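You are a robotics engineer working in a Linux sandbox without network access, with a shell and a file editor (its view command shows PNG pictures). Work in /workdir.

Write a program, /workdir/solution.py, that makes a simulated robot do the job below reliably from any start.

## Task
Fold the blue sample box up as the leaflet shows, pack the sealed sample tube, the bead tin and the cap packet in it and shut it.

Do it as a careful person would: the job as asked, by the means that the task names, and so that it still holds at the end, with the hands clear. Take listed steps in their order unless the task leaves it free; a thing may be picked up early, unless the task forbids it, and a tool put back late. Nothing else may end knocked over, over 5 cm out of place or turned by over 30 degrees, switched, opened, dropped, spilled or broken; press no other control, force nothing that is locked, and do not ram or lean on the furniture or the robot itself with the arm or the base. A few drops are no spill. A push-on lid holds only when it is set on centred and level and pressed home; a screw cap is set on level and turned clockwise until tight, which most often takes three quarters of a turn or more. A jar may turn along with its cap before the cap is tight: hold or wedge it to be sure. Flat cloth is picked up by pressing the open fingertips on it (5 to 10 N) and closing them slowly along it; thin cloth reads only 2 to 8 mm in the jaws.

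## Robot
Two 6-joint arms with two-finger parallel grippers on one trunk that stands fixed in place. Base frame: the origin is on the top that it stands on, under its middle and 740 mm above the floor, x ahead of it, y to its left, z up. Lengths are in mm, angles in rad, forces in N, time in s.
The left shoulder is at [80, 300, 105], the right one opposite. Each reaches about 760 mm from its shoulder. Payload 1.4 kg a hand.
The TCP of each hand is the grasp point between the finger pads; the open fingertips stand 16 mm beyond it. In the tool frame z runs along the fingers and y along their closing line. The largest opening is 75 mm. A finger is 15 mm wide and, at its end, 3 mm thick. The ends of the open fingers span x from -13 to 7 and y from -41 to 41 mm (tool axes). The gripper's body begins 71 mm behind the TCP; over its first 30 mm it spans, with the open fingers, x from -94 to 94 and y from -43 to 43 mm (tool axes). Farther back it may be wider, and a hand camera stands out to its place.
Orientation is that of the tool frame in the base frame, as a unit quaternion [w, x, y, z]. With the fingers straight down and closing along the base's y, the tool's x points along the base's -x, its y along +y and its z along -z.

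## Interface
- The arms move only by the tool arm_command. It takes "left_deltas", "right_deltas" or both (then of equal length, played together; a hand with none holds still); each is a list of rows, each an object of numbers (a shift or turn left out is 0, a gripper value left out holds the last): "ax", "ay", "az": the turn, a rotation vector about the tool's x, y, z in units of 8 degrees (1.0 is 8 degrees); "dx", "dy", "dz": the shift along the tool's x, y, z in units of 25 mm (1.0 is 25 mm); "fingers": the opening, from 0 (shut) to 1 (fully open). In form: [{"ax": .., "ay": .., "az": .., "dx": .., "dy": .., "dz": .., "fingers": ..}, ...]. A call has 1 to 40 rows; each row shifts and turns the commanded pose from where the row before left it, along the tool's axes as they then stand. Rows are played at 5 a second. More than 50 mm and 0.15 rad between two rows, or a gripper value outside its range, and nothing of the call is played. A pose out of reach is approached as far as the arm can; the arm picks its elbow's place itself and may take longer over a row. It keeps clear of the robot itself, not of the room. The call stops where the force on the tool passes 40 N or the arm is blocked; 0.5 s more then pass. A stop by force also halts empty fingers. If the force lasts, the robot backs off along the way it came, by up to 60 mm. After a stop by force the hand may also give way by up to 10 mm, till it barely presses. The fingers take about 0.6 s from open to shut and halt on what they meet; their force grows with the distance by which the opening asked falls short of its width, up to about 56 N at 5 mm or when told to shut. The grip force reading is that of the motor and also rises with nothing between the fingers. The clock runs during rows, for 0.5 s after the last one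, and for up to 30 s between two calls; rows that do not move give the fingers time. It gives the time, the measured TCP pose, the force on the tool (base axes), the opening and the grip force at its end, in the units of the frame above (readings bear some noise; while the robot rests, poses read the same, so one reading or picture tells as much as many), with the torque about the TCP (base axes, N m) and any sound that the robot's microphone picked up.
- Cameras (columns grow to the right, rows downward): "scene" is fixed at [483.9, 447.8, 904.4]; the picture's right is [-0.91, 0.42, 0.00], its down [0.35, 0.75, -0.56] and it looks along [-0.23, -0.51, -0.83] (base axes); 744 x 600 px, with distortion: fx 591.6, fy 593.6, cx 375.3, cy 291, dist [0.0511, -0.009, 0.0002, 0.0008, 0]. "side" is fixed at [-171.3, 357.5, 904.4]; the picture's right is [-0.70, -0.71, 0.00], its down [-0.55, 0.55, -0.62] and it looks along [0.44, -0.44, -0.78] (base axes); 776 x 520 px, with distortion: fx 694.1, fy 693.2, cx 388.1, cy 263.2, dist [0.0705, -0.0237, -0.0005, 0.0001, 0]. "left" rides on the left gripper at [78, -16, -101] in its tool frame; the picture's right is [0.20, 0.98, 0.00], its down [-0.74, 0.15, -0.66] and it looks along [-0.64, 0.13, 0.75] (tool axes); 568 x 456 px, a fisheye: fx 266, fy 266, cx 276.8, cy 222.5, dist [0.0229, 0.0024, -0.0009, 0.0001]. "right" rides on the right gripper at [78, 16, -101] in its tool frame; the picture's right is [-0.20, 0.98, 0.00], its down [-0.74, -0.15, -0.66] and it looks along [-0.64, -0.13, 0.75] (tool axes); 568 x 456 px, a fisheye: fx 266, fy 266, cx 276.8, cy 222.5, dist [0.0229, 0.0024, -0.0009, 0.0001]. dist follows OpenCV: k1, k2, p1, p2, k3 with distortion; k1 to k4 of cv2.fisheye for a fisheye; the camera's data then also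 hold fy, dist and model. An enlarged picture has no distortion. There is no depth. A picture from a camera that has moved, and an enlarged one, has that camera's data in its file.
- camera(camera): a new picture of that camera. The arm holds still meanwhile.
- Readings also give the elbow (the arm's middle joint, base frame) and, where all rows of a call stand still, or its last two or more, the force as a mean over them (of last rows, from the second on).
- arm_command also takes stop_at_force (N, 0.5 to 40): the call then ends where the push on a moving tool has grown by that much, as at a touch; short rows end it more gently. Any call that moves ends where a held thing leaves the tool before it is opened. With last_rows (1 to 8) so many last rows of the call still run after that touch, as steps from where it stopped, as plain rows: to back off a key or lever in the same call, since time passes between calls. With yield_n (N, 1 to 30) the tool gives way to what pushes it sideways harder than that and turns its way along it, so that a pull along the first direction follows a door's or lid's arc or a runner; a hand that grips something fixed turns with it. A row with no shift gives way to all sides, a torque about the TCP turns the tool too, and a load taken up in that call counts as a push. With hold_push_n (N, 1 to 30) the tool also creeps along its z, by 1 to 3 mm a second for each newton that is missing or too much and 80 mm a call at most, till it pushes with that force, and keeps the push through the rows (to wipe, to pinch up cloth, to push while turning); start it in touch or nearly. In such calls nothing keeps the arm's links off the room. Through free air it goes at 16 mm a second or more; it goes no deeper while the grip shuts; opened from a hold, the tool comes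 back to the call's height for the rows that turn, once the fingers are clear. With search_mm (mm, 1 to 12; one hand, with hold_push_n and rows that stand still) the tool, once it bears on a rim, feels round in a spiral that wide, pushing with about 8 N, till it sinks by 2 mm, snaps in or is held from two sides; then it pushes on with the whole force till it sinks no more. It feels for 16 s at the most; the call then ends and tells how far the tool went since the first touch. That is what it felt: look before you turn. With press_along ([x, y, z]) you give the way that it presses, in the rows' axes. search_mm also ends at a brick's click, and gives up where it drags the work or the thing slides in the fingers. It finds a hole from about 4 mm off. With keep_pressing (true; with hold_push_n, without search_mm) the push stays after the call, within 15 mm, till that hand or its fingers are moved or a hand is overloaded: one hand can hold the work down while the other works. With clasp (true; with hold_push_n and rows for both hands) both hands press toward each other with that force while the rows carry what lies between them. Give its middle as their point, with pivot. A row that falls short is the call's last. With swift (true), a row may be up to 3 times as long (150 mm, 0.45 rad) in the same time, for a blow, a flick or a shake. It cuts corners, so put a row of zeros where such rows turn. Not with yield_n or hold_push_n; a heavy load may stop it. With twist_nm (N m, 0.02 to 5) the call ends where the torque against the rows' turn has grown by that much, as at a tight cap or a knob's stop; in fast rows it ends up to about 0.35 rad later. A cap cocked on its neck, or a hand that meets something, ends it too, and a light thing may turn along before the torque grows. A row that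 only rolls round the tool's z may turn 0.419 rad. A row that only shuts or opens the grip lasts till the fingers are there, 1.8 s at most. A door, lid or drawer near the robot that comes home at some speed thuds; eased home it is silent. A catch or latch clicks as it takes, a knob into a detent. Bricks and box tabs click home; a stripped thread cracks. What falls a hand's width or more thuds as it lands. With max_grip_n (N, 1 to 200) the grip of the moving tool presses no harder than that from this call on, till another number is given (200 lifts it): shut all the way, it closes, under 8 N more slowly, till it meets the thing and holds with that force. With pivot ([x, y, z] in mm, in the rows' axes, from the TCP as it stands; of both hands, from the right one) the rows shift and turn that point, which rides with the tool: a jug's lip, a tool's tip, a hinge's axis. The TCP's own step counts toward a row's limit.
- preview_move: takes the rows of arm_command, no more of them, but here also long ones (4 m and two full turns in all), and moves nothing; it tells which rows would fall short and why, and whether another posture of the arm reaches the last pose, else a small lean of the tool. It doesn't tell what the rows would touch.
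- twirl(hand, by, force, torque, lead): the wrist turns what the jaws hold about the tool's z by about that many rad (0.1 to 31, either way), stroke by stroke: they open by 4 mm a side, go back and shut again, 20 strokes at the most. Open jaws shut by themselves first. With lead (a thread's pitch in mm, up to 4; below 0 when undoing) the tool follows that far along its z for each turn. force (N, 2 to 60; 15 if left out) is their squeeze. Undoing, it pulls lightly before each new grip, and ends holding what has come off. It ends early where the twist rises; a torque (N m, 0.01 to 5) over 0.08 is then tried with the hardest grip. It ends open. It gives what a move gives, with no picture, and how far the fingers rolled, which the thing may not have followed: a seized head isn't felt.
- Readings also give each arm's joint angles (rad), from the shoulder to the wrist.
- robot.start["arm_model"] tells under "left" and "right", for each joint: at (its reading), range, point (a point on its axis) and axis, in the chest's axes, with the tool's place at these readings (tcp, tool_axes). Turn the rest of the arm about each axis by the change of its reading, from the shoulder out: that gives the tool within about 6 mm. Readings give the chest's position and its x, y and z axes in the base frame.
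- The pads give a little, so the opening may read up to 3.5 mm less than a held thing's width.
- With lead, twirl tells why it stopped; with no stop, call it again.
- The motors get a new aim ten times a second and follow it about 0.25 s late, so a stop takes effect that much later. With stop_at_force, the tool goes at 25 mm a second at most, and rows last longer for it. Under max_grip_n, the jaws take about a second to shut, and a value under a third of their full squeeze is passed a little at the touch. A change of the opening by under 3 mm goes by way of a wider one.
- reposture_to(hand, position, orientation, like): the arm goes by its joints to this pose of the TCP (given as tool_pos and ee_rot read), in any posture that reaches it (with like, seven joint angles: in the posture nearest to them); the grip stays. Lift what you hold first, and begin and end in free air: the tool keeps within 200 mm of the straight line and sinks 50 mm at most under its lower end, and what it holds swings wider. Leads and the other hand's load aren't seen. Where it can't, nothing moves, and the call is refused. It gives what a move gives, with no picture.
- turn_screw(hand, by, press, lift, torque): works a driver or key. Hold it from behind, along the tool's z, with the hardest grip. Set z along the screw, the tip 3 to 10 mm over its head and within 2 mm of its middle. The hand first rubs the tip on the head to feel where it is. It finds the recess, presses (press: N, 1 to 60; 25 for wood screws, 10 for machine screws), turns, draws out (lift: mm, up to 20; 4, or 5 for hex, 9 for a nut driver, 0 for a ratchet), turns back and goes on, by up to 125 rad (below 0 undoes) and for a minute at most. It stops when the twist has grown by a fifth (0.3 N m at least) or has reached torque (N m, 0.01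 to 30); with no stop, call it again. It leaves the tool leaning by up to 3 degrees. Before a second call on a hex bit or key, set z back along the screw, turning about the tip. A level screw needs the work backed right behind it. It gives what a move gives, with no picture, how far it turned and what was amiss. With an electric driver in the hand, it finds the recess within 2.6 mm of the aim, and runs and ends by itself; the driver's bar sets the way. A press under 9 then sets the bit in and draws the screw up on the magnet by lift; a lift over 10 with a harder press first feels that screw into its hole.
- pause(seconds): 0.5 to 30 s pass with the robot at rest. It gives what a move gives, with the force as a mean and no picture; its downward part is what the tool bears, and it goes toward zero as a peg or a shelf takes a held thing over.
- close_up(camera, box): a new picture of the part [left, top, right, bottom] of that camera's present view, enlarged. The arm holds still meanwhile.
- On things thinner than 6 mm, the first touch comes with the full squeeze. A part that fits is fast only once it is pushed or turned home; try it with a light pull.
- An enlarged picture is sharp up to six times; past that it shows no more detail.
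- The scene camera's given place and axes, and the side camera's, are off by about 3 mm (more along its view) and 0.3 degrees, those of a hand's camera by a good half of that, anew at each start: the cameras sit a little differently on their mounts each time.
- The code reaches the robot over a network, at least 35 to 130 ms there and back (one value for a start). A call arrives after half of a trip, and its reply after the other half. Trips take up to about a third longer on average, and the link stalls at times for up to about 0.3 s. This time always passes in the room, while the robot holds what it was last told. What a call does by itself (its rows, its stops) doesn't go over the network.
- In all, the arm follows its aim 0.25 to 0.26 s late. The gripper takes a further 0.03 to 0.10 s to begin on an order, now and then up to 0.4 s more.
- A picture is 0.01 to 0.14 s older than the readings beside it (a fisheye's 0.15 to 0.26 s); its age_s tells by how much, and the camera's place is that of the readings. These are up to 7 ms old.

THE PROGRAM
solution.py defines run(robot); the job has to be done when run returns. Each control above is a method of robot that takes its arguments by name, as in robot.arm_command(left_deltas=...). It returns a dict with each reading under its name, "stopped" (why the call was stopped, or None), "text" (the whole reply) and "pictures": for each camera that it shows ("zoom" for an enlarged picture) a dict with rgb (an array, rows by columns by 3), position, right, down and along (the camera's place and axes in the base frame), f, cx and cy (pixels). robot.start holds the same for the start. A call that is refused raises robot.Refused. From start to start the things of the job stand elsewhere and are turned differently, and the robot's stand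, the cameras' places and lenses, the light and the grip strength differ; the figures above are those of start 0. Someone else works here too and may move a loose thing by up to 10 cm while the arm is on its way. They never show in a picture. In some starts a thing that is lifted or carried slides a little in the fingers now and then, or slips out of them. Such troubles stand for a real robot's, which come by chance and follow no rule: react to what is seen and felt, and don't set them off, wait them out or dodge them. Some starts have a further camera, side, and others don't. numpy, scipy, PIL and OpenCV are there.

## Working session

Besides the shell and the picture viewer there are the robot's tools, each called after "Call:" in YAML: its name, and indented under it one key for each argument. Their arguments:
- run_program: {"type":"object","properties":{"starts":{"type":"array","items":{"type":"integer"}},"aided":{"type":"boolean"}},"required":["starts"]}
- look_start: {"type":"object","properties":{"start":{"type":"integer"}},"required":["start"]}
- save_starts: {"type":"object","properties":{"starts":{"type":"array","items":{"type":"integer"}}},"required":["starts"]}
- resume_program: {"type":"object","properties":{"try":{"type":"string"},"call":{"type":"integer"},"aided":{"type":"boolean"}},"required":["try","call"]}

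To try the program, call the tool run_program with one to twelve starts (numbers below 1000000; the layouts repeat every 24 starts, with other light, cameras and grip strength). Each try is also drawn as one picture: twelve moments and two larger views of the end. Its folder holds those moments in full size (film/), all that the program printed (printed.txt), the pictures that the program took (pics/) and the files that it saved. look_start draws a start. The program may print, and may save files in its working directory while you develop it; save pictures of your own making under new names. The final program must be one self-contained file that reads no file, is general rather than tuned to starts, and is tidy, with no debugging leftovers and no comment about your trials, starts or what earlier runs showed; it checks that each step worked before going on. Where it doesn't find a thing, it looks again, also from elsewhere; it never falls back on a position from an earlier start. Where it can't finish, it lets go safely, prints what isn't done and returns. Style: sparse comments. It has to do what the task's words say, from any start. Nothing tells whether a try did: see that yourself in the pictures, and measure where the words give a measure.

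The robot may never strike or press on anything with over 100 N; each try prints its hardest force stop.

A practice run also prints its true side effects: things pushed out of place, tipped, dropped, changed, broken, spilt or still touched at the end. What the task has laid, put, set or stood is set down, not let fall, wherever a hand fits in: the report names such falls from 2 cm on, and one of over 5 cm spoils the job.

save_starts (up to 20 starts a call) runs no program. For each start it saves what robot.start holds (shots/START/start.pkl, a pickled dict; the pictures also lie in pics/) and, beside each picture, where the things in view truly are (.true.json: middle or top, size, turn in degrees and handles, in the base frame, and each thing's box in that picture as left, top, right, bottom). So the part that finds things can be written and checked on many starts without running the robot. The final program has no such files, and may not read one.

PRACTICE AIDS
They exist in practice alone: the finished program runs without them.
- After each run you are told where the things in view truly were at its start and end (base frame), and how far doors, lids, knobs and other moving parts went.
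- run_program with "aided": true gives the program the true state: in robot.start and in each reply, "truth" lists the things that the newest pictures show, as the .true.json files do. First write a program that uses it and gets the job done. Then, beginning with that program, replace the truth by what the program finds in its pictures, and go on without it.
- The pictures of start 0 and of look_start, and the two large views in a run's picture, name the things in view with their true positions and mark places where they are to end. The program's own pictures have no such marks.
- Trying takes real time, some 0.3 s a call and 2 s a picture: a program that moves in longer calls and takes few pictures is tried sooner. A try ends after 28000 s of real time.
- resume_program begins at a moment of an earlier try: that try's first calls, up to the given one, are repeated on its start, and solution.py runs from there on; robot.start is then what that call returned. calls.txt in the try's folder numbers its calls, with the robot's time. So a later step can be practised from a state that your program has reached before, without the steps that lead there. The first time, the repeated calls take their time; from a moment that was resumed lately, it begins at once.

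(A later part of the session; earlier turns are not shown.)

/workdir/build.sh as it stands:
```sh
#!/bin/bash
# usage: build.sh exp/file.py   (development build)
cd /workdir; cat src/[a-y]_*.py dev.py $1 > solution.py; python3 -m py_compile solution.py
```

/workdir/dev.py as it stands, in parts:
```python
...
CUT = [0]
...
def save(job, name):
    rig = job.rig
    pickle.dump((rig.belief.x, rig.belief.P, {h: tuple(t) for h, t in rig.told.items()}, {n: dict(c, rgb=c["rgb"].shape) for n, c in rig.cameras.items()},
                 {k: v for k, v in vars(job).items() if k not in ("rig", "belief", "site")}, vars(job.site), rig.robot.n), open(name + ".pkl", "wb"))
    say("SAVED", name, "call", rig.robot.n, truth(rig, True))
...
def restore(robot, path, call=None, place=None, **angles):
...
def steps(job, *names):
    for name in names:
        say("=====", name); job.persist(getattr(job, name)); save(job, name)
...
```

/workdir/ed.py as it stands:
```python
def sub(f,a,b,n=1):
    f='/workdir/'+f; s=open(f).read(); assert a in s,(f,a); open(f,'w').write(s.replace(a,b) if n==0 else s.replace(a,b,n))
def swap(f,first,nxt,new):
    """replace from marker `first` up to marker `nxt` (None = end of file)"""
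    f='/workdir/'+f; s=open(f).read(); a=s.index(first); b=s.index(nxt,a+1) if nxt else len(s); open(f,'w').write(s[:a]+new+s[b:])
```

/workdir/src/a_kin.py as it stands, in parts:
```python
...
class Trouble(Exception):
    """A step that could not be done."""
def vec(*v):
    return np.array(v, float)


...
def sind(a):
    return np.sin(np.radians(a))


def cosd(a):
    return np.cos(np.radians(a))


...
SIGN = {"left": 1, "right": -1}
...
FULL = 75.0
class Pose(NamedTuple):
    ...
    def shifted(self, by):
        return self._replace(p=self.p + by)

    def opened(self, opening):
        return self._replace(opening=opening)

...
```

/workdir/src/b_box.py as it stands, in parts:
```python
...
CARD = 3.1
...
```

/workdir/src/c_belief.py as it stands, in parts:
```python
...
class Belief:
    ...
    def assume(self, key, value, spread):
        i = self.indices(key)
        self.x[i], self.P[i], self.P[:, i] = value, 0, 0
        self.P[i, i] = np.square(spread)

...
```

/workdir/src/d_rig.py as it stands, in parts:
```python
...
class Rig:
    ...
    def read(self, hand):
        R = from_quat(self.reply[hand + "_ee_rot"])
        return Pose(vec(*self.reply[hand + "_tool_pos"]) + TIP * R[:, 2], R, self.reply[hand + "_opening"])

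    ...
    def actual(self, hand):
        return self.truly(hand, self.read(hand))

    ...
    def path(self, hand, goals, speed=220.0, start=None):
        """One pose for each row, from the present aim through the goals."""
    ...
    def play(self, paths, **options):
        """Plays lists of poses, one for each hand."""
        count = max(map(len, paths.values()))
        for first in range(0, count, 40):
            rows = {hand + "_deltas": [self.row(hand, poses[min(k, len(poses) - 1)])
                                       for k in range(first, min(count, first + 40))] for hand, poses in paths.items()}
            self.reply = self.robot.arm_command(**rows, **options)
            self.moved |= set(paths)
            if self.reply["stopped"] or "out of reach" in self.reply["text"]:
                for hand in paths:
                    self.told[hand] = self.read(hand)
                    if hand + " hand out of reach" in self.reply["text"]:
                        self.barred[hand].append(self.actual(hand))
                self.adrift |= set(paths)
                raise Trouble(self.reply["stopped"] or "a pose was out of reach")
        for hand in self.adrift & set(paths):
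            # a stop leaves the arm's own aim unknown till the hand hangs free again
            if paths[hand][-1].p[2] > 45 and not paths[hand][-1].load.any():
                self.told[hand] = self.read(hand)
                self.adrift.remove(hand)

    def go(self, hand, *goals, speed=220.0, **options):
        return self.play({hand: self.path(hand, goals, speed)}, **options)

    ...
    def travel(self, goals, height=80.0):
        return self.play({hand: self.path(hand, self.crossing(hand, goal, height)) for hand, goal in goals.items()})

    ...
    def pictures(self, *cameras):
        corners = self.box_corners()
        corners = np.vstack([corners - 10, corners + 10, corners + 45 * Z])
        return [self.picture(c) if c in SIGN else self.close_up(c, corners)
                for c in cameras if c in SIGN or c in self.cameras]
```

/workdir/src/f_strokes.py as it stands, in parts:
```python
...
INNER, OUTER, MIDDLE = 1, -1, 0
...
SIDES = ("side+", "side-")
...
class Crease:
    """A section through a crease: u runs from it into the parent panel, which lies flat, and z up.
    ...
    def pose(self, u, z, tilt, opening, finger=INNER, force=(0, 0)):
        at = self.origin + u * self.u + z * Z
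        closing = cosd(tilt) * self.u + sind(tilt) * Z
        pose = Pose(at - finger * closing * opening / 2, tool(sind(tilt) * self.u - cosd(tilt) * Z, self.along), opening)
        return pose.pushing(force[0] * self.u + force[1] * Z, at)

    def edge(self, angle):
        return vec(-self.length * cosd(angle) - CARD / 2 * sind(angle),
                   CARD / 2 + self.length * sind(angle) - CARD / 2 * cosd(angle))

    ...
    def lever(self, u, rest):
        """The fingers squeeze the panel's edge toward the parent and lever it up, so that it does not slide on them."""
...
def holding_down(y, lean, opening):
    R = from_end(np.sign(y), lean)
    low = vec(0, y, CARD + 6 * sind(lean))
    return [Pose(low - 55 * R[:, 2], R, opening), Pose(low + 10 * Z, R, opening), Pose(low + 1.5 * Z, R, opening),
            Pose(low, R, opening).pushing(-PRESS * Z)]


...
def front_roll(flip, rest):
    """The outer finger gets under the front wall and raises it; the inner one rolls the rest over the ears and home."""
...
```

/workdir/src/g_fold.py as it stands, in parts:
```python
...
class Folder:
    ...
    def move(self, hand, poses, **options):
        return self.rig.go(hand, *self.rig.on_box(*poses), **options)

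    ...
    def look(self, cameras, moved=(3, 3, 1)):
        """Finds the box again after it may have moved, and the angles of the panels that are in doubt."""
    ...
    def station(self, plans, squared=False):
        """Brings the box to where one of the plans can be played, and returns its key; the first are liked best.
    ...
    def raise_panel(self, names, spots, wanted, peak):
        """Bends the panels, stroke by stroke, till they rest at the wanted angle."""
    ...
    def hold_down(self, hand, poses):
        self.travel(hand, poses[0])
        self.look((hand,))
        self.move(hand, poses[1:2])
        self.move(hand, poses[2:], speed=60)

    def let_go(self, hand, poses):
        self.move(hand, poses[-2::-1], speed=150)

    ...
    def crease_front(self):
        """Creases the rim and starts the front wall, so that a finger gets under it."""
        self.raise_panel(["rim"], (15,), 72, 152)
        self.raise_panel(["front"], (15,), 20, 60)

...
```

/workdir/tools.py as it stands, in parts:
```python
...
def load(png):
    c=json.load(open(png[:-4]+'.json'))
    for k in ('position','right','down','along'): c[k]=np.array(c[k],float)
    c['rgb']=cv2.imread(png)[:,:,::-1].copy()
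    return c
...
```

```bash
cd /workdir; cat src/e_site.py src/f_strokes.py; cat dev.py
```

```text
# ---------------------------------------------------------------- where to put the box

def greenness(rgb):
    r, g, b = np.moveaxis(rgb.astype(np.float32), -1, 0)
    return (g > 1.12 * r + 3) & (g > 1.04 * b + 2)


class Site:
    """The room on the table: the green board and cloth are in the way, and so is what lies far ahead."""
    CORNER, STEP = vec(-300, -700), 4.0

    def __init__(self, views, farthest):
        grid = table_grid((self.CORNER[0], 700), (self.CORNER[1], 700), 10, self.STEP)
        green = np.zeros(grid.shape[:2], np.uint8)
        for pic, eye, axes in views:
            steep = np.linalg.norm(grid[..., :2] - eye[:2], axis=-1) < 1.8 * eye[2]
            green |= cv2.morphologyEx((greenness(seen_from_above(pic, eye, axes, grid)) & steep).astype(np.uint8),
                                      cv2.MORPH_OPEN, np.ones((3, 3), np.uint8))
        self.clearance = cv2.distanceTransform(1 - green, cv2.DIST_L2, 5) * self.STEP
        self.farthest = max(400.0, farthest)

    def crowding(self, places, folds):
        """For each place, by how many millimetres the box comes too near to something."""
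        frames = panel_frames((0, 0, 0), folds)
        outline = np.array([frames[NAMES[n]][0] @ p + frames[NAMES[n]][1] for n, p in zip(EDGE_PANEL[::5], EDGE_POINT[::5])])
        c, s = cosd(places[:, 2:]), sind(places[:, 2:])
        x = places[:, :1] + c * outline[:, 0] - s * outline[:, 1]
        y = places[:, 1:2] + s * outline[:, 0] + c * outline[:, 1]
        room = map_coordinates(self.clearance, [(y - self.CORNER[1]) / self.STEP, (x - self.CORNER[0]) / self.STEP],
                               order=1, mode="nearest")
        posts = np.min([np.hypot(x - post[0], y - post[1]) for post in (*FOOT.values(), (0, 0))], axis=0)
        return (np.maximum(20 - room, 0).max(1) + np.where(outline[:, 2] > 6, np.maximum(70 - posts, 0), 0).max(1)
                + 0.15 * np.maximum(x - self.farthest, 0).max(1) + 0.15 * np.maximum(np.abs(y) - 440, 0).max(1))

    def routes(self, start, goal, folds):
        """Ways from one place to another, each with how crowded it is."""
        swing = wrap(goal[2] - start[2])
        share = np.linspace(0, 1, 13)[:, None]
        for turned in [swing] + [swing - 360 * np.sign(swing)] * int(abs(swing) > 140):
            line = start + share * vec(*(goal - start)[:2], turned)
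            for bulge in [vec(x, y, 0) for x in (0, -35, 35) for y in (0, -35, 35)]:
                route = line + np.sin(np.pi * share) * bulge
                yield route, self.crowding(route, folds).mean() + np.abs(bulge).sum() / 100


# ---------------------------------------------------------------- strokes, as poses in the box's frame

INNER, OUTER, MIDDLE = 1, -1, 0
LENGTH = {"side": 42.3, "wing": 34.3, "flap": 32.5, "rim": 46.8, "front": 44.7}
PRESS = 20.0
SIDES = ("side+", "side-")
WINGS = ("wing+", "wing-")


class Crease:
    """A section through a crease: u runs from it into the parent panel, which lies flat, and z up.

    A tilt above zero points the fingers the way of u. The inner finger is the one over the parent.
    """

    def __init__(self, name, at, flip):
        _, pivot, axis, _ = PANELS[name]
        self.name, self.along, self.u = name, flip * axis, np.cross(axis, Z)
        self.origin = vec(*pivot, 0) + at * self.along + 186 * Y * name.startswith("wing")
        self.length, self.press = LENGTH.get(name.rstrip("+-")), PRESS

    def pose(self, u, z, tilt, opening, finger=INNER, force=(0, 0)):
        at = self.origin + u * self.u + z * Z
        closing = cosd(tilt) * self.u + sind(tilt) * Z
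        pose = Pose(at - finger * closing * opening / 2, tool(sind(tilt) * self.u - cosd(tilt) * Z, self.along), opening)
        return pose.pushing(force[0] * self.u + force[1] * Z, at)

    def edge(self, angle):
        return vec(-self.length * cosd(angle) - CARD / 2 * sind(angle),
                   CARD / 2 + self.length * sind(angle) - CARD / 2 * cosd(angle))

    def stance(self, rest, overhang=0):
        """Where the inner finger stands so that the open outer one clears the panel's edge."""
        return min(FULL - 6 + self.edge(rest)[0] - overhang, 32 if self.name == "rim" else self.length + 3)

    def tilt(self, pose):
        return np.degrees(np.arcsin(pose.R[:, 2] @ self.u))

    def land(self, u):
        return [self.pose(u, 14, 2.6, FULL), self.pose(u, 4, 2.6, FULL), self.pose(u, CARD, 2.6, FULL, force=(0, -18))]

    def lever(self, u, rest):
        """The fingers squeeze the panel's edge toward the parent and lever it up, so that it does not slide on them."""
        poses, depth = [], self.edge(rest)[1] + 0.3
        for angle in np.arange(rest, 100, 3):
            du, dz = vec(u, CARD) - self.edge(angle)
            tilt = np.degrees(np.arctan2(dz, du) + np.arcsin(depth / np.hypot(du, dz)))
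            pose = self.pose(u, CARD, tilt, du * cosd(tilt) + dz * sind(tilt) - 2, force=(0, tilt / 6 - self.press))
            if angle + tilt < 46 or not poses:
                poses[:] = [poses[0] + [pose] if poses else [pose] * 4]
            elif len(poses) == 1 or len(poses[-1]) == 3:
                poses.append([pose])
            else:
                poses[-1].append(pose)
            if tilt < -31.5:
                break
        return poses

    def carry(self, u, first, first_tilt, peak):
        """The outer finger pushes the raised panel over and presses it toward the parent."""
        poses = []
        for angle in np.linspace(first, peak, 2 + int((peak - first) / 6)):
            du, dz = vec(u, CARD) - self.edge(angle)
            tilt = np.degrees(np.arctan2(dz + 0.45 * self.length * sind(angle), du - 0.45 * self.length * cosd(angle)))
            tilt = max(tilt, -33, first_tilt - 0.62 * (angle - first))
            if angle + tilt < 90:
                opening = du * cosd(tilt) + dz * sind(tilt)
            else:
                opening = (u * sind(angle) + CARD / 2 * (1 + cosd(angle))) / sind(angle + tilt)
            more = np.clip((angle - 95) / 45, 0, 1) * vec(6, -8) * (1 if self.name in SIDES else 0.5)
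            poses.append(self.pose(u, CARD, tilt, opening - 2, force=more - (0, self.press)))
        return poses

    def leave(self, u, last):
        tilt = self.tilt(last)
        return [last.pushing(-12 * Z), last.pushing(-10 * Z),
                self.pose(u, CARD, tilt, max(last.opening + 10, 45), force=(0, -9)),
                self.pose(u, CARD, tilt * 0.7, FULL, force=(0, -9)), self.pose(u, 4, tilt * 0.6, FULL),
                self.pose(u, 12, tilt / 2, FULL), self.pose(u, 55, 0, FULL)]


def from_end(end, lean):
    """Axes of a hand that leans in over the front (-1) or back (1) end of the box, its camera outward."""
    return tool((0, -end * sind(lean), -cosd(lean)), end * Y)


def holding_down(y, lean, opening):
    R = from_end(np.sign(y), lean)
    low = vec(0, y, CARD + 6 * sind(lean))
    return [Pose(low - 55 * R[:, 2], R, opening), Pose(low + 10 * Z, R, opening), Pose(low + 1.5 * Z, R, opening),
            Pose(low, R, opening).pushing(-PRESS * Z)]


def ear_sweep(frames, name, lean, first, peak=144):
    """One fingertip goes round the ear's crease and pushes the ear before it, low down, where the side gives least."""
    end, side = np.sign(PANELS[name][1][1]), int(name[-1] + "1")
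    R, height, radius, opening = from_end(end, lean), 12.0, 34 if end > 0 else 38, 36
    finger = np.array([(x, 0, -h) for h in range(0, 45, 2) for x in (6, -5 - h)]) @ R.T
    finger = np.vstack([finger, finger + side * X * (2 - 0.21 * finger @ R[:, 2:])])
    side_R, side_t = frames[PANELS[name][0]]
    poses = []
    for angle in np.linspace(first, peak, 2 + int((peak - first) / 9)):
        F = side_R @ turn(PANELS[name][2], angle)
        inward, along = F[:, 2], end * F[:, 1]
        touch = side_R @ vec(side * (80 + height), end * 65.7, CARD / 2) + side_t + radius * along
        touch = vec(touch[0] - side * np.interp(angle, (0, 25, 55, 100), (0, 14, 12, 0)), touch[1], height)
        depth = np.where(finger[:, 2] < 41 - height, finger @ inward, -99)
        weights = np.exp((depth - depth.max()) / 2.5)
        tip = touch - (depth.max() + CARD / 2) * inward - weights @ (finger @ along) / weights.sum() * along
        y = tip[1] if angle > 15 else end * (70 + radius)
        poses.append(Pose(vec(tip[0] - side * opening / 2, y, height), R, opening))
    return poses


def front_roll(flip, rest):
    """The outer finger gets under the front wall and raises it; the inner one rolls the rest over the ears and home."""
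    crease = Crease("front", 9, flip)
    up = []
    for angle in np.linspace(rest - 10, 92, 2 + int((102 - rest) / 6)):
        slope = max(angle, 55)
        u, z = crease.edge(angle) + 14 * vec(cosd(slope), -sind(slope))
        up.append(crease.pose(u, max(z, 3), 35, FULL, OUTER, 4.5 * (angle > rest) * vec(sind(slope), cosd(slope))))
    start = [up[0].shifted(-12 * crease.u + lift * Z) for lift in (45, 0)]
    over = [crease.pose(-CARD / 2, z, tilt, opening, OUTER, (5, 0))
            for z, tilt, opening in ((29, 42, FULL), (28, 48, FULL), (27, 48, 65), (27, 44, 57), (27, 36, 51))]
    for angle in (0, 22, 38, 50, 60, 70, 80, 90):
        u, z = vec(6.7, 44.7) + 31 * vec(cosd(angle), -sind(angle)) + CARD / 2 * vec(sind(angle), cosd(angle))
        tilt = np.interp(angle, (0, 30, 66, 90), (25, 11, 2, 0))
        over += [crease.pose(u, z, tilt, (u + CARD / 2) / cosd(tilt), INNER, (5 - 3 * sind(angle), -5 * cosd(angle)))] * 2
    pinch = [crease.pose(3.35, z, 0, opening, MIDDLE) for z, opening in ((13, 6), (13, 6), (12, 0), (11, 0), (11, 0))]
    return start, up, over, pinch


# ---------------------------------------------------------------- development aids
import pickle, time, sys
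np.set_printoptions(precision=1, suppress=True, linewidth=200)
OUT = open("out.txt", "a", buffering=1)
def say(*a): print(*a, file=OUT)
SHORT = {"left side":"side-","right side":"side+","left front ear":"fore-","right front ear":"fore+","left back ear":"hind-","right back ear":"hind+","left lid wing":"wing-","right lid wing":"wing+","front wall":"front","wall top":"rim","inner wall":"inner","back wall":"back","lid":"lid","lid flap":"flap"}
LAST = {}
def truth(rig, every=False):
    s = ""
    for t in rig.reply.get("truth") or []:
        if t["name"] == "blue sample box":
            v = "box %g %g %g z%g t%g " % (*t["centre"][:2], t["yaw"], t["centre"][2], t["tilt"])
            if v != LAST.get("box") or every: s = v + s
            LAST["box"] = v
        n = SHORT.get(t["name"][16:])
        if n and (abs(t["now"] - LAST.get(n, 0)) >= 1.5 or every and abs(t["now"]) > 1.5): s += "%s=%.0f " % (n, t["now"]); LAST[n] = t["now"]
    return s
def angle(rig, name):
    return next((t["now"] for t in rig.reply.get("truth") or [] if SHORT.get(t["name"][16:]) == name), np.nan)
def inbox(rig, p):
    F = rig.belief.frames()["floor"]; return (p - F[1]) @ F[0]
def show(rig, tag, *hands):
    s = "%5.1f #%d %s" % (rig.reply["clock"], rig.robot.n, tag)
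    B = rig.belief.frames()["floor"][0]
    for h in hands:
        a, m = rig.actual(h), rig.aim(h)
        s += " |%s %s d%s r%s F%s o%.1f g%.0f" % (h[0], inbox(rig, a.p), (a.p - m.p) @ B, np.degrees(log(a.R @ m.R.T)) @ B, np.round(rig.force(h) @ B).astype(int), a.opening, rig.reply[h + "_finger_force"])
    extra = [l[:150] for l in rig.reply["text"].split("\n") if l and not l.startswith(("left_", "right_", "chest", "clock", "stops so far", "left joints", "right joints"))]
    say(" ".join(s.split()), truth(rig), extra or "")
def caller():
    f = sys._getframe(2)
    while f.f_code.co_name in ("go", "travel", "play", "move", "<lambda>"): f = f.f_back
    return "%s:%d" % (f.f_code.co_name, f.f_lineno)
_play, _update, _wait = Rig.play, Belief.update, Rig.wait
CUT = [0]
def play(rig, paths, **o):
    RIG[:] = [rig]; n = max(map(len, paths.values())); k = CUT[0] if CUT[0] and min(q.p[2] for p in paths.values() for q in p[-1:]) < 50 else n
    for first in range(0, n, k):
        try: _play(rig, {h: p[first:first + k] or p[-1:] for h, p in paths.items()}, **o)
        finally: show(rig, caller(), *paths)
def wait(rig, s):
    _wait(rig, s); show(rig, "wait")
RIG = []
def update(b, pics, tries=1):
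    t0 = time.time(); n = _update(b, pics, tries); err = ""
    if RIG:
        for h in HINGES:
            e = b[h] - angle(RIG[0], h)
            if abs(e) > 2.5: err += " !%s %.0f(%.0f)" % (h, b[h], b[h] - e)
    say("   seen", [p["camera"] for p in pics], sum(n.values()), b["place"], err, "%.1fs" % (time.time() - t0))
    return n
Rig.play, Belief.update, Rig.wait = play, update, wait
def save(job, name):
    rig = job.rig
    pickle.dump((rig.belief.x, rig.belief.P, {h: tuple(t) for h, t in rig.told.items()}, {n: dict(c, rgb=c["rgb"].shape) for n, c in rig.cameras.items()},
                 {k: v for k, v in vars(job).items() if k not in ("rig", "belief", "site")}, vars(job.site), rig.robot.n), open(name + ".pkl", "wb"))
    say("SAVED", name, "call", rig.robot.n, truth(rig, True))
class Counted:
    def __init__(self, robot): self.r, self.n, self.start = robot, 0, robot.start
    def __getattr__(self, k):
        f = getattr(self.r, k)
        if k == "Refused": return f
        def g(**a):
            self.n += 1
            return f(**a)
        return g
JOB = globals().get("Job", Folder)
def restore(robot, path, call=None, place=None, **angles):
    x, P, told, cams, extra, site, n = pickle.load(open("/workdir/runs/" + path + ".pkl", "rb"))
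    robot = Counted(robot); robot.n = n; robot.start = dict(robot.pause(seconds=0.5), pictures={n: dict(c, rgb=np.zeros(c["rgb"], np.uint8)) for n, c in cams.items()})
    job = JOB(robot); rig = job.rig; rig.belief.x, rig.belief.P, rig.told = x, P, {h: Pose(*t) for h, t in told.items()}
    vars(job).update(extra); job.site = Site.__new__(Site); vars(job.site).update(site)
    RIG[:] = [rig]; truth(rig)
    if call:
        robot.n = call + 1; rig.told = {h: rig.read(h) for h in SIGN}; rig.moved = set(SIGN)
    if place: rig.belief.assume("place", place, [5, 5, 2])
    for k, v in angles.items(): rig.belief.assume(k.replace("P", "+").replace("M", "-"), v, 1.5)
    return job
def begin(robot):
    job = JOB(Counted(robot)); RIG[:] = [job.rig]
    return job
_withdraw = Folder.withdraw
def withdraw(job, hand):
    say("NOTE withdraw", hand, sys.exc_info()[1] and str(sys.exc_info()[1])[:70]); _withdraw(job, hand)
Folder.withdraw = withdraw
def steps(job, *names):
    for name in names:
        say("=====", name); job.persist(getattr(job, name)); save(job, name)
_station, _scan = Folder.station, Belief.scan
def station(job, plans, squared=False):
    t0 = time.time(); k = _station(job, plans, squared)
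    say("station", k, "%.1fs" % (time.time() - t0), job.belief["place"], "margin %.2f" % job.reach(job.belief["place"][None], plans[k])[0], "crowd %.0f" % job.site.crowding(job.belief["place"][None], job.belief["folds"])[0])
    return k
def scan(b, pics, name, angles):
    a, score = _scan(b, pics, name, angles); say("   scan", name, "%.0f..%.0f -> %.0f score %.0f" % (angles[0], angles[-1], a, score), "true", angle(RIG[0], name))
    return a, score
Folder.station, Belief.scan = station, scan
_look, _pictures = Folder.look, Rig.pictures
SHOT = []
def pictures(rig, *cams):
    SHOT[:] = _pictures(rig, *cams); return list(SHOT)
def look(job, cameras, moved=(3, 3, 1)):
    ranges = dict(job.doubt)
    x, P = job.belief.x.copy(), job.belief.P.copy()
    n = _look(job, cameras, moved)
    pics = [{k: cv2.imencode(".png", v)[1] if k == "rgb" else {h: tuple(g) for h, g in v.items()} if k == "grippers" else v for k, v in p.items() if k != "blue"} for p in SHOT]
    pickle.dump((pics, x, P.astype(np.float32), moved, ranges, job.rig.reply.get("truth")), open("look%03d.pkl" % job.rig.robot.n, "wb"))
    return n
Folder.look, Rig.pictures = look, pictures
```

```bash
cd /workdir; cat src/g_fold.py; cat exp/f1.py exp/r1.py ed.py tmp/lib.py
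```

```text
# ---------------------------------------------------------------- folding

TRIES = 8


class Folder:
    """Finds the blank, moves it about the table and makes it up into a box."""

    def __init__(self, robot):
        self.rig = Rig(robot)
        self.belief = self.rig.belief
        self.near = self.far = self.site = None
        self.doubt = {}

    def shape(self):
        return panel_frames((0, 0, 0), self.belief["folds"])

    def move(self, hand, poses, **options):
        return self.rig.go(hand, *self.rig.on_box(*poses), **options)

    def travel(self, hand, pose, height=70.0):
        return self.rig.travel({hand: self.rig.on_box(pose)[0]}, height)

    def park(self, hand):
        rest = Pose(vec(300, 330 * SIGN[hand], 150), DOWN, FULL)
        if np.linalg.norm(self.rig.aim(hand).p - rest.p) > 30:
            self.rig.travel({hand: rest}, 100)

    # ------------------------------------------------------------ seeing

    def survey(self):
        rig, belief = self.rig, self.belief
        pics = [dict(pic, camera=name, grippers={h: rig.read(h) for h in SIGN})
                for name, pic in rig.robot.start["pictures"].items()]
        fixed = [pic for pic in pics if pic["camera"] not in SIGN]
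        place, match = find_blank([belief.view(pic) for pic in fixed])
        belief.assume("place", place, [12, 12, 3])
        for pic in fixed:
            belief.update([pic], 4)
        self.near, self.far = ("left", "right") if belief["place"][1] > 0 else ("right", "left")
        for hand in (self.far, self.near):
            pics += self.calibrate(hand)
            if hand == self.far:
                self.park(hand)
        self.site = Site([belief.view(pic) for pic in pics], rig.box_corners()[:, 0].max())

    def calibrate(self, hand):
        """Looks at the blank from several postures, which tells how the arm and its camera are off."""
        middle = vec(max(self.belief["place"][0], 250), self.belief["place"][1], 0)
        out = unit((middle - FOOT[hand]) * (1, 1, 0))
        distance = np.linalg.norm((middle - FOOT[hand])[:2])
        spare = max(0, distance - 400)
        pics = []
        for back, forward, sideways, roll, height in ((0, 0, 0, 0, 100), (30, 20, 25, 45, 80), (30, 10, -25, -45, 80),
                                                      (0, 5, 0, 0, 60)):
            R = turn(np.cross(out, Z), forward + min(spare / 5, 20)) @ turn(out, sideways) @ turn(Z, roll) @ tool(-Z, -out)
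            with suppress(Trouble):
                self.rig.go(hand, Pose(middle + height * Z - min(back + spare / 3, distance - 225) * out, R, FULL))
            pics.append(self.rig.picture(hand))
            self.belief.update(pics[-1:], 5)
        return pics

    def look(self, cameras, moved=(3, 3, 1)):
        """Finds the box again after it may have moved, and the angles of the panels that are in doubt."""
        belief = self.belief
        pics = self.rig.pictures(*cameras)
        for name, span in self.doubt.items():
            belief.assume(name, np.mean(span), 0.01)
        x, P = belief.x.copy(), belief.P.copy()
        for spread, tries in ((moved, 2), ((12, 12, 4), 6), ((30, 30, 10), 12)):
            belief.loosen("place", spread)
            seen = belief.update(pics, tries)
            if sum(seen.values())[1]:
                break
        else:
            raise Trouble("the box is not to be seen")
        if self.doubt:
            found = {name: belief.scan(pics, name, np.arange(low, high + 2, 2.0)) for name, (low, high) in self.doubt.items()}
            x[belief.at["place"]] = belief["place"]
            belief.x, belief.P, self.doubt = x, P, {}
            belief.loosen("place", moved)
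            for name, (angle, _) in found.items():
                belief.assume(name, angle, 2)
            seen = belief.update(pics, 3)
        return seen

    def withdraw(self, hand):
        rig = self.rig
        for _ in range(3):
            now = rig.actual(hand)
            if now.p[2] > 60 and hand not in rig.adrift:
                return
            rig.told[hand] = rig.told[hand].opened(now.opening)
            loose = rig.aim(hand)._replace(load=np.zeros(6), opening=min(FULL, now.opening + 20))
            with suppress(Trouble):
                rig.go(hand, loose.shifted(-6 * loose.R[:, 2]), loose.shifted(max(20, 75 - now.p[2]) * Z), speed=100, max_grip_n=200)

    def persist(self, step):
        """Does a step; where it goes wrong, lets go, looks again and goes on from what it sees."""
        for left in range(3, -1, -1):
            try:
                return step()
            except Trouble:
                if not left:
                    raise
                for hand in (self.far, self.near):
                    self.withdraw(hand)
                self.look((self.near, self.far, "scene", "side"), (10, 10, 4))

    # ------------------------------------------------------------ moving the box

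    def reach(self, places, plan):
        """For each place of the box, how easily the hands reach the plan's poses, which are given in the box's frame."""
        turns = Rotation.from_rotvec(np.radians(places[:, 2:]) * Z).as_matrix()
        worst = np.full(len(places), np.inf)
        for hand, poses in plan.items():
            p = np.einsum("nij,kj->nki", turns, np.array([pose.p for pose in poses])) + (places * (1, 1, 0))[:, None]
            worst = np.minimum(worst, self.rig.ease(hand, p, turns[:, None] @ np.array([pose.R for pose in poses])).min(1))
        return worst

    def station(self, plans, squared=False):
        """Brings the box to where one of the plans can be played, and returns its key; the first are liked best.

        A squared box lies with its lid away from the far arm, as the work of two hands needs it.
        """
        upright, rank = 90 - 90 * SIGN[self.near], np.linspace(0, 1, len(plans))
        for _ in range(5):
            here, folds = self.belief["place"].copy(), self.belief["folds"]
            flat = max(self.belief[side] for side in SIDES) < 60
            if flat:
                places = [here + (x, y, 0) for x in range(-90, 181, 15) for y in range(-120, 121, 15)]
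            else:
                places = [(x, y * SIGN[self.near], upright + a) for x in range(220, 351, 13) for y in range(70, 281, 14)
                          for a in range(-45, 46, 15)]
            places = np.array([here, *places])
            askew = np.abs(wrap(places[:, 2] - upright))
            costs = (self.site.crowding(places, folds) / 6 + np.linalg.norm(places[:, :2] - here[:2], axis=1) / 150
                     + np.abs(wrap(places[:, 2] - here[2])) / 150 + np.maximum(places[:, 0] - 330, 0) / 10)
            if not flat:
                costs += askew / 60 + np.abs(places[:, 0] - 300) / 100 + squared * np.maximum(askew - 18, 0) / 4
                costs += np.abs(np.abs(places[:, 1]) - 150) / 100
            costs[0] -= 2.5
            chosen = np.union1d([0], np.argsort(costs)[:700])
            margins = np.array([self.reach(places[chosen], plan) for plan in plans.values()])
            totals = costs[chosen] + 60 * np.maximum(0.07 - margins, 0) - 5 * np.minimum(margins, 0.25) + rank[:, None] / 2
            k, best = np.unravel_index(totals.argmin(), totals.shape)
            if chosen[best] == 0:
                break
            (self.drag if flat else self.carry)(places[chosen[best]])
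        margins = np.array([self.reach(self.belief["place"][None], plan)[0] for plan in plans.values()])
        if margins.max() < -0.02:
            raise Trouble("no place was found where the hands reach the box")
        return list(plans)[np.argmax(np.minimum(margins, 0.12) + margins / 20 - rank / 30)]

    def drag(self, goal):
        """Slides the flat blank under both fingertips."""
        here = self.belief["place"].copy()
        route = np.linspace(here, goal, 4)
        hand = self.near
        spots = [Pose(vec(x, y, CARD), tool(-Z, vec(cosd(a), sind(a), 0)), FULL)
                 for x in (-35, 0, 35) for y in (-70, -20, 30, 80, 130) for a in range(0, 360, 45)]
        spot = max(spots, key=lambda s: min(self.reach(route, {hand: [s]}).min(), 0.25) - np.linalg.norm(s.p - 45 * Y) / 1000)
        self.travel(hand, spot.shifted(30 * Z))
        first = self.rig.on_box(spot)[0]
        shift = vec(*(goal - here)[:2], 0)
        self.rig.go(hand, first.shifted(3 * Z), first.pushing(-7 * Z), speed=70)
        self.rig.go(hand, first.shifted(shift).pushing(-7 * Z + 2.5 * unit(shift)), first.shifted(shift + 3 * Z),
                    first.shifted(shift + 60 * Z), speed=90)
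        self.belief.assume("place", goal, [10, 10, 4])
        self.look((hand, "scene", "side"))

    def grips(self):
        """Ways to pinch a standing wall from above."""
        for side in SIDES:
            if self.belief[side] > 60:
                for flip in (1, -1):
                    for y in (-12, 8, 25):
                        yield Pose(vec(int(side[-1] + "1") * 81.5, y * flip, 22), tool(-Z, flip * Y), 0)
        if self.belief["inner"] > 80:
            for flip in (1, -1):
                yield Pose(vec(10 * flip, -65.6, 22), tool(-Z, flip * X), 0)

    def carry(self, goal):
        """Pinches a wall and slides the box toward the goal, as far as the arm can follow."""
        hand, best = self.near, None
        self.park(self.far)
        grips = list(self.grips())
        for route, crowding in self.site.routes(self.belief["place"].copy(), goal, self.belief["folds"]):
            for grip in grips:
                margins = np.minimum.accumulate(self.reach(route, {hand: [grip, grip.shifted(35 * Z)]}))
                count = int((margins > 0.03).sum())
                merit = count - crowding + 4 * min(margins[max(count - 1, 0)], 0.3)
                if count > 1 and (best is None or merit > best[0]):
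                    best = merit, route[:count], grip
        if best is None:
            raise Trouble("the box cannot be taken hold of")
        _, route, grip = best
        self.travel(hand, grip.shifted(40 * Z).opened(48))
        self.look((hand,))
        self.move(hand, [grip.opened(48), grip.opened(30), grip.opened(14), grip, grip, grip], speed=120)
        held = [grip.placed(turn(Z, place[2]), vec(*place[:2], 0.5))
                for place in route + np.linspace(self.belief["place"] - route[0], 0, len(route))]
        loose = held[-1].opened(48)
        self.rig.go(hand, *held, held[-1], held[-1], loose, loose, loose.shifted(45 * Z), speed=120)
        self.belief.assume("place", route[-1], [4, 4, 2])
        self.look((hand, "scene"))

    # ------------------------------------------------------------ the folds

    def stance(self, crease):
        rest = self.belief[crease.name]
        hook = LENGTH["rim"] * max(0, cosd(rest + self.belief["rim"])) if crease.name == "front" else 0
        return crease.stance(rest, hook)

    def stances(self, name, spots):
        plans = {}
        for at in spots:
            for flip in (1, -1):
                crease = Crease(name, at, flip)
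                u = self.stance(crease)
                plans[name, at, flip] = {self.near: [crease.pose(u, 55, 0, FULL), crease.land(u)[1],
                                                     crease.pose(u, CARD, -33, 55), crease.pose(u, CARD, -33, 15)]}
        return plans

    def raise_panel(self, names, spots, wanted, peak):
        """Bends the panels, stroke by stroke, till they rest at the wanted angle."""
        hand = self.near
        while left := [name for name in names if self.belief[name] < wanted]:
            self.park(self.far)
            crease = Crease(*self.station({key: plan for name in left for key, plan in self.stances(name, spots).items()}))
            self.travel(hand, crease.pose(self.stance(crease), 55, 0, FULL))
            self.look((hand,))
            for _ in range(TRIES):
                if self.belief[crease.name] >= wanted:
                    break
                self.stroke(hand, crease, peak)
                self.look((hand, "scene"), (4, 4, 1.5))
            else:
                raise Trouble(f"the panel {crease.name} does not stay up")

    def stroke(self, hand, crease, peak):
        """Bends a panel from its rest as far toward the peak as one grip allows."""
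        rig, rest, u = self.rig, self.belief[crease.name], self.stance(crease)
        above, *down = crease.land(u)
        self.move(hand, [above])
        self.move(hand, down, speed=60)
        crease.press = np.clip(18 + 26 - rig.force(hand)[2], 12, 30)
        self.doubt[crease.name] = rest - 6, np.interp(rest, (10, 25, 42), (44, 84, 0.62 * peak + 8))
        if rest < 42:
            for poses in crease.lever(u, rest):
                self.move(hand, [pose.opened(0) for pose in poses], max_grip_n=12 if rest < 5 else 9)
                if rig.read(hand).opening < poses[-1].opening - 9:
                    break
            rig.told[hand] = rig.told[hand].opened(poses[-1].opening + 3)
        else:
            poses = crease.carry(u, rest + 3, 2.6, peak)
            self.move(hand, poses, max_grip_n=200)
        if rig.read(hand).opening > poses[-1].opening - 12 or rest > 15:
            rig.wait(3)
        self.move(hand, crease.leave(u, poses[-1].opened(rig.told[hand].opening)), speed=120, max_grip_n=200)

    def raise_sides(self):
        self.raise_panel(SIDES, (0, -20, 20, -40, 40), 80.5, 156)

    def hold_down(self, hand, poses):
        self.travel(hand, poses[0])
        self.look((hand,))
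        self.move(hand, poses[1:2])
        self.move(hand, poses[2:], speed=60)

    def let_go(self, hand, poses):
        self.move(hand, poses[-2::-1], speed=150)

    def turn_ears(self):
        for ears, end, hand, holder in (("hind", 1, self.near, self.far), ("fore", -1, self.far, self.near)):
            hold = holding_down(-100 * end, 25, FULL)
            lean = self.station({lean: {holder: [hold[0], hold[2]],
                                        hand: [pose for tag in "+-" for pose in ear_sweep(self.shape(), ears + tag, lean, -14)[::4]]}
                                 for lean in (36, 27)}, squared=True)
            self.travel(hand, holding_down(100 * end, lean, 36)[0].shifted(25 * Z))
            self.hold_down(holder, hold)
            for tag in "+-":
                self.turn_ear(hand, ears + tag, lean)
            self.let_go(holder, hold)

    def turn_ear(self, hand, name, lean):
        for _ in range(4):
            rest = self.belief[name]
            if rest > 62:
                return
            self.move(hand, [ear_sweep(self.shape(), name, lean, rest - 14)[0].shifted(45 * Z)])
            self.look((hand,), (2, 2, 1))
            self.doubt[name] = rest - 5, 110
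            self.move(hand, ear_sweep(self.shape(), name, lean, rest - 14), speed=100)
            self.rig.wait(3)
            back = ear_sweep(self.shape(), name, lean, 62)[::-2]
            self.move(hand, back + [back[-1].shifted(48 * Z)], speed=120)
            self.belief.loosen(PANELS[name][0], 3)
            self.look((hand,), (2, 2, 1))
        raise Trouble(f"the ear {name} does not stay in")

    def crease_front(self):
        """Creases the rim and starts the front wall, so that a finger gets under it."""
        self.raise_panel(["rim"], (15,), 72, 152)
        self.raise_panel(["front"], (15,), 20, 60)

    def roll_front(self):
        hand, hold, plans = self.far, holding_down(30, 35, 36), {}
        for flip in (1, -1):
            start, up, over, pinch = front_roll(flip, self.belief["front"])
            plans[flip] = {self.near: [hold[0], hold[2]], hand: [*start, up[-1], pinch[0], pinch[0].shifted(45 * Z)]}
        flip = self.station(plans, squared=True)
        self.hold_down(self.near, hold)
        self.travel(hand, front_roll(flip, self.belief["front"])[0][0], 90)
        self.look((hand,))
        start, up, over, pinch = front_roll(flip, self.belief["front"])
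        self.move(hand, start, speed=100)
        self.move(hand, up + over + pinch, speed=60)
        self.move(hand, [pinch[-1].opened(36)] * 2 + [pinch[-1].opened(36).shifted(50 * Z)])
        self.let_go(self.near, hold)
        for name in ("front", "rim", "inner", "fore+", "fore-", *SIDES):
            self.belief.assume(name, 90, 0.7)

    def raise_wings(self):
        self.raise_panel(WINGS, (0, 10), 84, 160)
        self.raise_panel(["flap"], (0, -20, 20), 92, 175)
TRIES = 7
def run(robot):
    job = begin(robot)
    steps(job, "survey", "raise_sides", "turn_ears", "crease_front")
    CUT[0] = 5
    job.roll_front(); save(job, "roll_front")
    CUT[0] = 0
    if angle(job.rig, "front") > 80:
        steps(job, "raise_wings")
    job.rig.pictures("scene", "left", "right")
TRIES = 6
def run(robot):
    job = restore(robot, "039_start1/survey", 46, (224.5, 212, 12), sideP=48.5)
    crease = Crease("side+", 0, -1)
    job.look(("left",))
    for heave, peak in (((6, -8), 155), ((9, -10), 162), ((12, -10), 170)):
        crease.heave = vec(*heave); say("heave", heave, peak)
        CUT[0] = 5
        job.stroke("left", crease, peak)
        job.look(("left",))
def sub(f,a,b,n=1):
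    f='/workdir/'+f; s=open(f).read(); assert a in s,(f,a); open(f,'w').write(s.replace(a,b) if n==0 else s.replace(a,b,n))
def swap(f,first,nxt,new):
    """replace from marker `first` up to marker `nxt` (None = end of file)"""
    f='/workdir/'+f; s=open(f).read(); a=s.index(first); b=s.index(nxt,a+1) if nxt else len(s); open(f,'w').write(s[:a]+new+s[b:])
import glob
exec("".join(open(f).read() for f in sorted(glob.glob('/workdir/src/[a-y]_*.py'))))
import pickle, re, json, time
np.set_printoptions(precision=2, suppress=True, linewidth=200)
```

```bash
cd /workdir; cat > tmp/e1.py <<'EOF'
import sys; sys.path.insert(0,'/workdir')
from ed import *
swap('src/f_strokes.py','def front_roll(',None,'''def front_roll(flip, rest):
    """The outer finger raises the front wall and lays the rest over the ears; the inner one then rolls it home."""
    crease = Crease("front", 9, flip)
    if rest < 30:
        start = [crease.pose(-106, z, 42, 45, OUTER) for z in (45, 2)]
        up = [crease.pose(-58, 2.5, 42, 45, OUTER, (2, 0))]
        up += [crease.pose(-59 * cosd(a), 2 + 59 * sind(a), 42 - a / 10, 45, OUTER, 3 * vec(sind(a), cosd(a)))
               for a in range(10, 91, 10)]
        up += [crease.pose(u, z, 33, 45, OUTER, force)
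               for u, z, force in ((8, 61, (7, -2)), (16, 59, (5, -5)), (20, 53, (3, -7)), (21, 46.5, (1, -8)))]
        over = [crease.pose(21, 46.5, tilt, opening, OUTER, (1, -8)) for tilt, opening in ((20, 28), (8, 13), (0, 13))]
        over += [crease.pose(u, 46, tilt, opening, INNER, (2, -6))
                 for u, tilt, opening in ((34, -3, 13), (35, -3, 30), (36, -2, 48), (37, 12, 52), (37, 25, 52))]
    else:
        up = []
        for angle in np.linspace(rest - 10, 92, 2 + int((102 - rest) / 6)):
            slope = max(angle, 55)
            u, z = crease.edge(angle) + 14 * vec(cosd(slope), -sind(slope))
            up.append(crease.pose(u, max(z, 3), 35, FULL, OUTER, 4.5 * (angle > rest) * vec(sind(slope), cosd(slope))))
        start = [up[0].shifted(-12 * crease.u + lift * Z) for lift in (45, 0)]
        over = [crease.pose(-CARD / 2, z, tilt, opening, OUTER, (5, 0))
                for z, tilt, opening in ((29, 42, FULL), (28, 48, FULL), (27, 48, 65), (27, 44, 57), (27, 36, 51))]
    for angle in (0, 22, 38, 50, 60, 70, 80, 90):
        u, z = vec(6.7, 44.7) + 31 * vec(cosd(angle), -sind(angle)) + CARD / 2 * vec(sind(angle), cosd(angle))
        tilt = np.interp(angle, (0, 30, 66, 90), (25, 11, 2, 0))
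        over += [crease.pose(u, z, tilt, (u + CARD / 2) / cosd(tilt), INNER, (5 - 3 * sind(angle), -5 * cosd(angle)))] * 2
    pinch = [crease.pose(3.35, z, 0, opening, MIDDLE) for z, opening in ((13, 6), (13, 6), (12, 0), (11, 0), (11, 0))]
    return start, up, over, pinch
''')
sub('src/f_strokes.py','def lever(self, u, rest):','def lever(self, u, rest, peak):')
sub('src/f_strokes.py','np.arange(rest, 100, 3)','np.arange(rest, min(peak, 100), 3)')
sub('src/g_fold.py','crease.lever(u, rest)','crease.lever(u, rest, peak)')
swap('src/g_fold.py','    def crease_front(','    def raise_wings','''    def crease_front(self):
        """Lifts the end of the front panels, so that a finger gets under it."""
        self.raise_panel(["rim"], (15,), 9, 38)

    def roll_front(self):
        hand, hold, plans = self.far, holding_down(25, 42, 30), {}
        for flip in (1, -1):
            start, up, over, pinch = front_roll(flip, self.belief["front"])
            plans[flip] = {self.near: [hold[0], hold[2]], hand: [*start, up[-1], over[3], pinch[0], pinch[0].shifted(45 * Z)]}
        flip = self.station(plans, squared=True)
        self.hold_down(self.near, hold)
        self.travel(hand, front_roll(flip, self.belief["front"])[0][0], 90)
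        self.look((hand,))
        start, up, over, pinch = front_roll(flip, self.belief["front"])
        self.move(hand, start, speed=100)
        self.move(hand, up, speed=70)
        self.move(hand, over + pinch, speed=60)
        self.move(hand, [pinch[-1].opened(30)] * 2 + [pinch[-1].opened(60)] * 2 + [pinch[-1].opened(60).shifted(50 * Z)], speed=90)
        self.let_go(self.near, hold)
        for name in ("front", "rim", "inner", "fore+", "fore-", *SIDES):
            self.belief.assume(name, 90, 0.7)

''')
swap('src/d_rig.py','            if self.reply["stopped"] or "out of reach"','    def go(','''            if self.reply["stopped"] or "out of reach" in self.reply["text"]:
                self.adrift |= set(SIGN if self.reply["stopped"] else paths)
                for hand in self.adrift:
                    self.told[hand] = self.read(hand)
                    if hand + " hand out of reach" in self.reply["text"]:
                        self.barred[hand].append(self.actual(hand))
                raise Trouble(self.reply["stopped"] or "a pose was out of reach")
        for hand, poses in paths.items():
            # a stop leaves the arm's own aim unknown till the hand hangs free again
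            astray = hand in self.adrift or np.linalg.norm(self.read(hand).p - self.told[hand].p) > 7
            if astray and poses[-1].p[2] > 55 and not poses[-1].load.any():
                self.told[hand] = self.read(hand).opened(self.told[hand].opening)
                self.adrift.discard(hand)

''')
EOF
python3 tmp/e1.py; cat > exp/r2.py <<'EOF'
TRIES = 3
def run(robot):
    job = restore(robot, "043_start13/turn_ears")
    steps(job, "crease_front")
    CUT[0] = 3
    job.roll_front(); save(job, "roll_front")
    job.rig.pictures("scene", "left", "right")
EOF
./build.sh exp/r2.py; grep -n SAVED runs/043_start13/out.txt; ls runs | tail -4
```

```text
21:SAVED survey call 17 box 197 -170 104 z2 t0 
82:SAVED raise_sides call 68 box 188 -160 105 z2 t0 side-=84 fore-=-9 hind-=-9 side+=84 fore+=-9 hind+=-10 
135:SAVED turn_ears call 110 box 318 -166 -180 z2 t0 fore-=81 hind-=78 hind+=80 fore+=83 
176:SAVED crease_front call 143 box 317 -171 -180 z2 t0 inner=65 rim=15 front=51 fore+=83 fore-=81 side+=79 side-=77 hind+=80 hind-=78 
042_start1
043_start1
043_start13
043_start9
```

Call:
resume_program:
  try: "043_start13"
  call: 110
  aided: true

```text
start 13: the program crashed; ended at 271 s after 39 calls; force stops 1, the hardest at 42 N; side effects: sample box is still touched; sb board is still touched; picture: runs/044_start13/film.png
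truly, at the start (base frame, mm): blue sample box middle [197.0, -170.0, 2.0], turned 104.0 degrees; sealed sample tube middle [194.0, 58.0, 21.0], turned -166.0 degrees; blue sample box inside top [195.0, -171.0, 3.0], turned 104.0 degrees; bead tin middle [213.0, 160.0, 18.0], turned -166.0 degrees; cap packet middle [131.0, 140.0, 18.0], turned -162.0 degrees; blue sample box left front ear middle [312.0, -248.0, 2.0], turned to -0.0 degrees (shut 90.0, open 0.0); blue sample box inner wall middle [333.0, -137.0, 2.0], turned to 0.0 degrees (shut 90.0, open 0.0); blue sample box left side middle [222.0, -270.0, 2.0], turned to 0.0 degrees (shut 90.0, open 0.0); blue sample box wall top middle [309.0, -142.0, 2.0], turned to -0.0 degrees (shut 90.0, open 0.0); blue sample box front wall middle [285.0, -148.0, 2.0], turned to -0.0 degrees (shut 90.0, open 0.0); blue sample box left back ear middle [134.0, -292.0, 2.0], turned to 0.0 degrees (shut 90.0, open 0.0); blue sample box right front ear middle [262.0, -48.0, 2.0], turned to -0.0 degrees (shut 90.0, open 0.0); sample board middle [182.0, 106.0, 7.0], turned -166.0 degrees; blue sample box back wall middle [109.0, -192.0, 2.0], turned to -0.0 degrees (shut 90.0, open 0.0); blue sample box right side middle [172.0, -70.0, 2.0], turned to 0.0 degrees (shut 90.0, open 0.0); green wiping cloth middle [242.0, -618.0, 19.0], its own corners [[267.0, -687.0, 1.0], [330.0, -607.0, 19.0], [292.0, -580.0, 19.0], [179.0, -700.0, 1.0]], 28% lying open
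truly, at the end (base frame, mm): blue sample box middle [287.0, -108.0, 2.0], turned -178.0 degrees; sealed sample tube middle [194.0, 58.0, 21.0], turned -168.0 degrees; blue sample box inside top [287.0, -110.0, 3.0], turned -178.0 degrees; bead tin middle [215.0, 159.0, 18.0], turned -168.0 degrees; cap packet middle [133.0, 141.0, 18.0], turned -164.0 degrees; blue sample box inner wall middle [282.0, 30.0, 16.0], turned to -0.1 degrees (shut 90.0, open 0.0); blue sample box back wall middle [289.0, -199.0, 2.0], turned to 0.2 degrees (shut 90.0, open 0.0); blue sample box wall top middle [283.0, 7.0, 8.0], turned to 11.8 degrees (shut 90.0, open 0.0); blue sample box left back ear middle [349.0, -177.0, 25.0], turned to 78.3 degrees (shut 90.0, open 0.0); blue sample box right back ear middle [228.0, -180.0, 26.0], turned to 80.3 degrees (shut 90.0, open 0.0); blue sample box front wall middle [284.0, -17.0, 4.0], turned to 7.0 degrees (shut 90.0, open 0.0); blue sample box left side middle [370.0, -105.0, 23.0], turned to 84.2 degrees (shut 90.0, open 0.0); blue sample box right side middle [202.0, -111.0, 23.0], turned to 81.6 degrees (shut 90.0, open 0.0); sample board middle [184.0, 106.0, 7.0], turned -168.0 degrees; blue sample box right front ear middle [226.0, -41.0, 27.0], turned to 82.5 degrees (shut 90.0, open 0.0); blue sample box left front ear middle [341.0, -36.0, 26.0], turned to 80.9 degrees (shut 90.0, open 0.0)
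truly, parts that move: blue sample box left front ear turns from 90 (shut) to 0 (open) degrees: -0 at the start, -26.9 to 142.1 on the way, 80.9 at the end; blue sample box inner wall turns from 90 (shut) to 0 (open) degrees: 0 at the start, -1.4 to 14.8 on the way, -0.1 at the end; blue sample box left side turns from 90 (shut) to 0 (open) degrees: 0 at the start, 0 to 145.8 on the way, 84.2 at the end; blue sample box wall top turns from 90 (shut) to 0 (open) degrees: -0 at the start, -0 to 27 on the way, 11.8 at the end; blue sample box front wall turns from 90 (shut) to 0 (open) degrees: -0 at the start, -0.2 to 7 on the way, 7 at the end; blue sample box left back ear turns from 90 (shut) to 0 (open) degrees: 0 at the start, -26.8 to 137.8 on the way, 78.3 at the end; blue sample box right front ear turns from 90 (shut) to 0 (open) degrees: -0 at the start, -29.1 to 145.5 on the way, 82.5 at the end; blue sample box back wall turns from 90 (shut) to 0 (open) degrees: -0 at the start, -0.4 to 0.5 on the way, 0.2 at the end
Traceback (most recent call last):
  File "solution.py", line 1364, in run
    job.roll_front(); save(job, "roll_front")
    ~~~~~~~~~~~~~~^^
  File "solution.py", line 1238, in roll_front
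    self.move(hand, up, speed=70)
    ~~~~~~~~~^^^^^^^^^^^^^^^^^^^^
  File "solution.py", line 940, in move
    return self.rig.go(hand, *self.rig.on_box(*poses), **options)
           ~~~~~~~~~~~^^^^^^^^^^^^^^^^^^^^^^^^^^^^^^^^^^^^^^^^^^^
  File "solution.py", line 683, in go
    return self.play({hand: self.path(hand, goals, speed)}, **options)
           ~~~~~~~~~^^^^^^^^^^^^^^^^^^^^^^^^^^^^^^^^^^^^^^^^^^^^^^^^^^
  File "solution.py", line 1288, in play
    try: _play(rig, {h: p[first:first + k] or p[-1:] for h, p in paths.items()}, **o)
         ~~~~~^^^^^^^^^^^^^^^^^^^^^^^^^^^^^^^^^^^^^^^^^^^^^^^^^^^^^^^^^^^^^^^^^^^^^^^
  File "solution.py", line 674, in play
    raise Trouble(self.reply["stopped"] or "a pose was out of reach")
<run_path>.Trouble: stopped in row 3 (left hand): the force on the tool passed its limit at 42 N (the readings are from after the stop); the commanded pose is now the measured one
```

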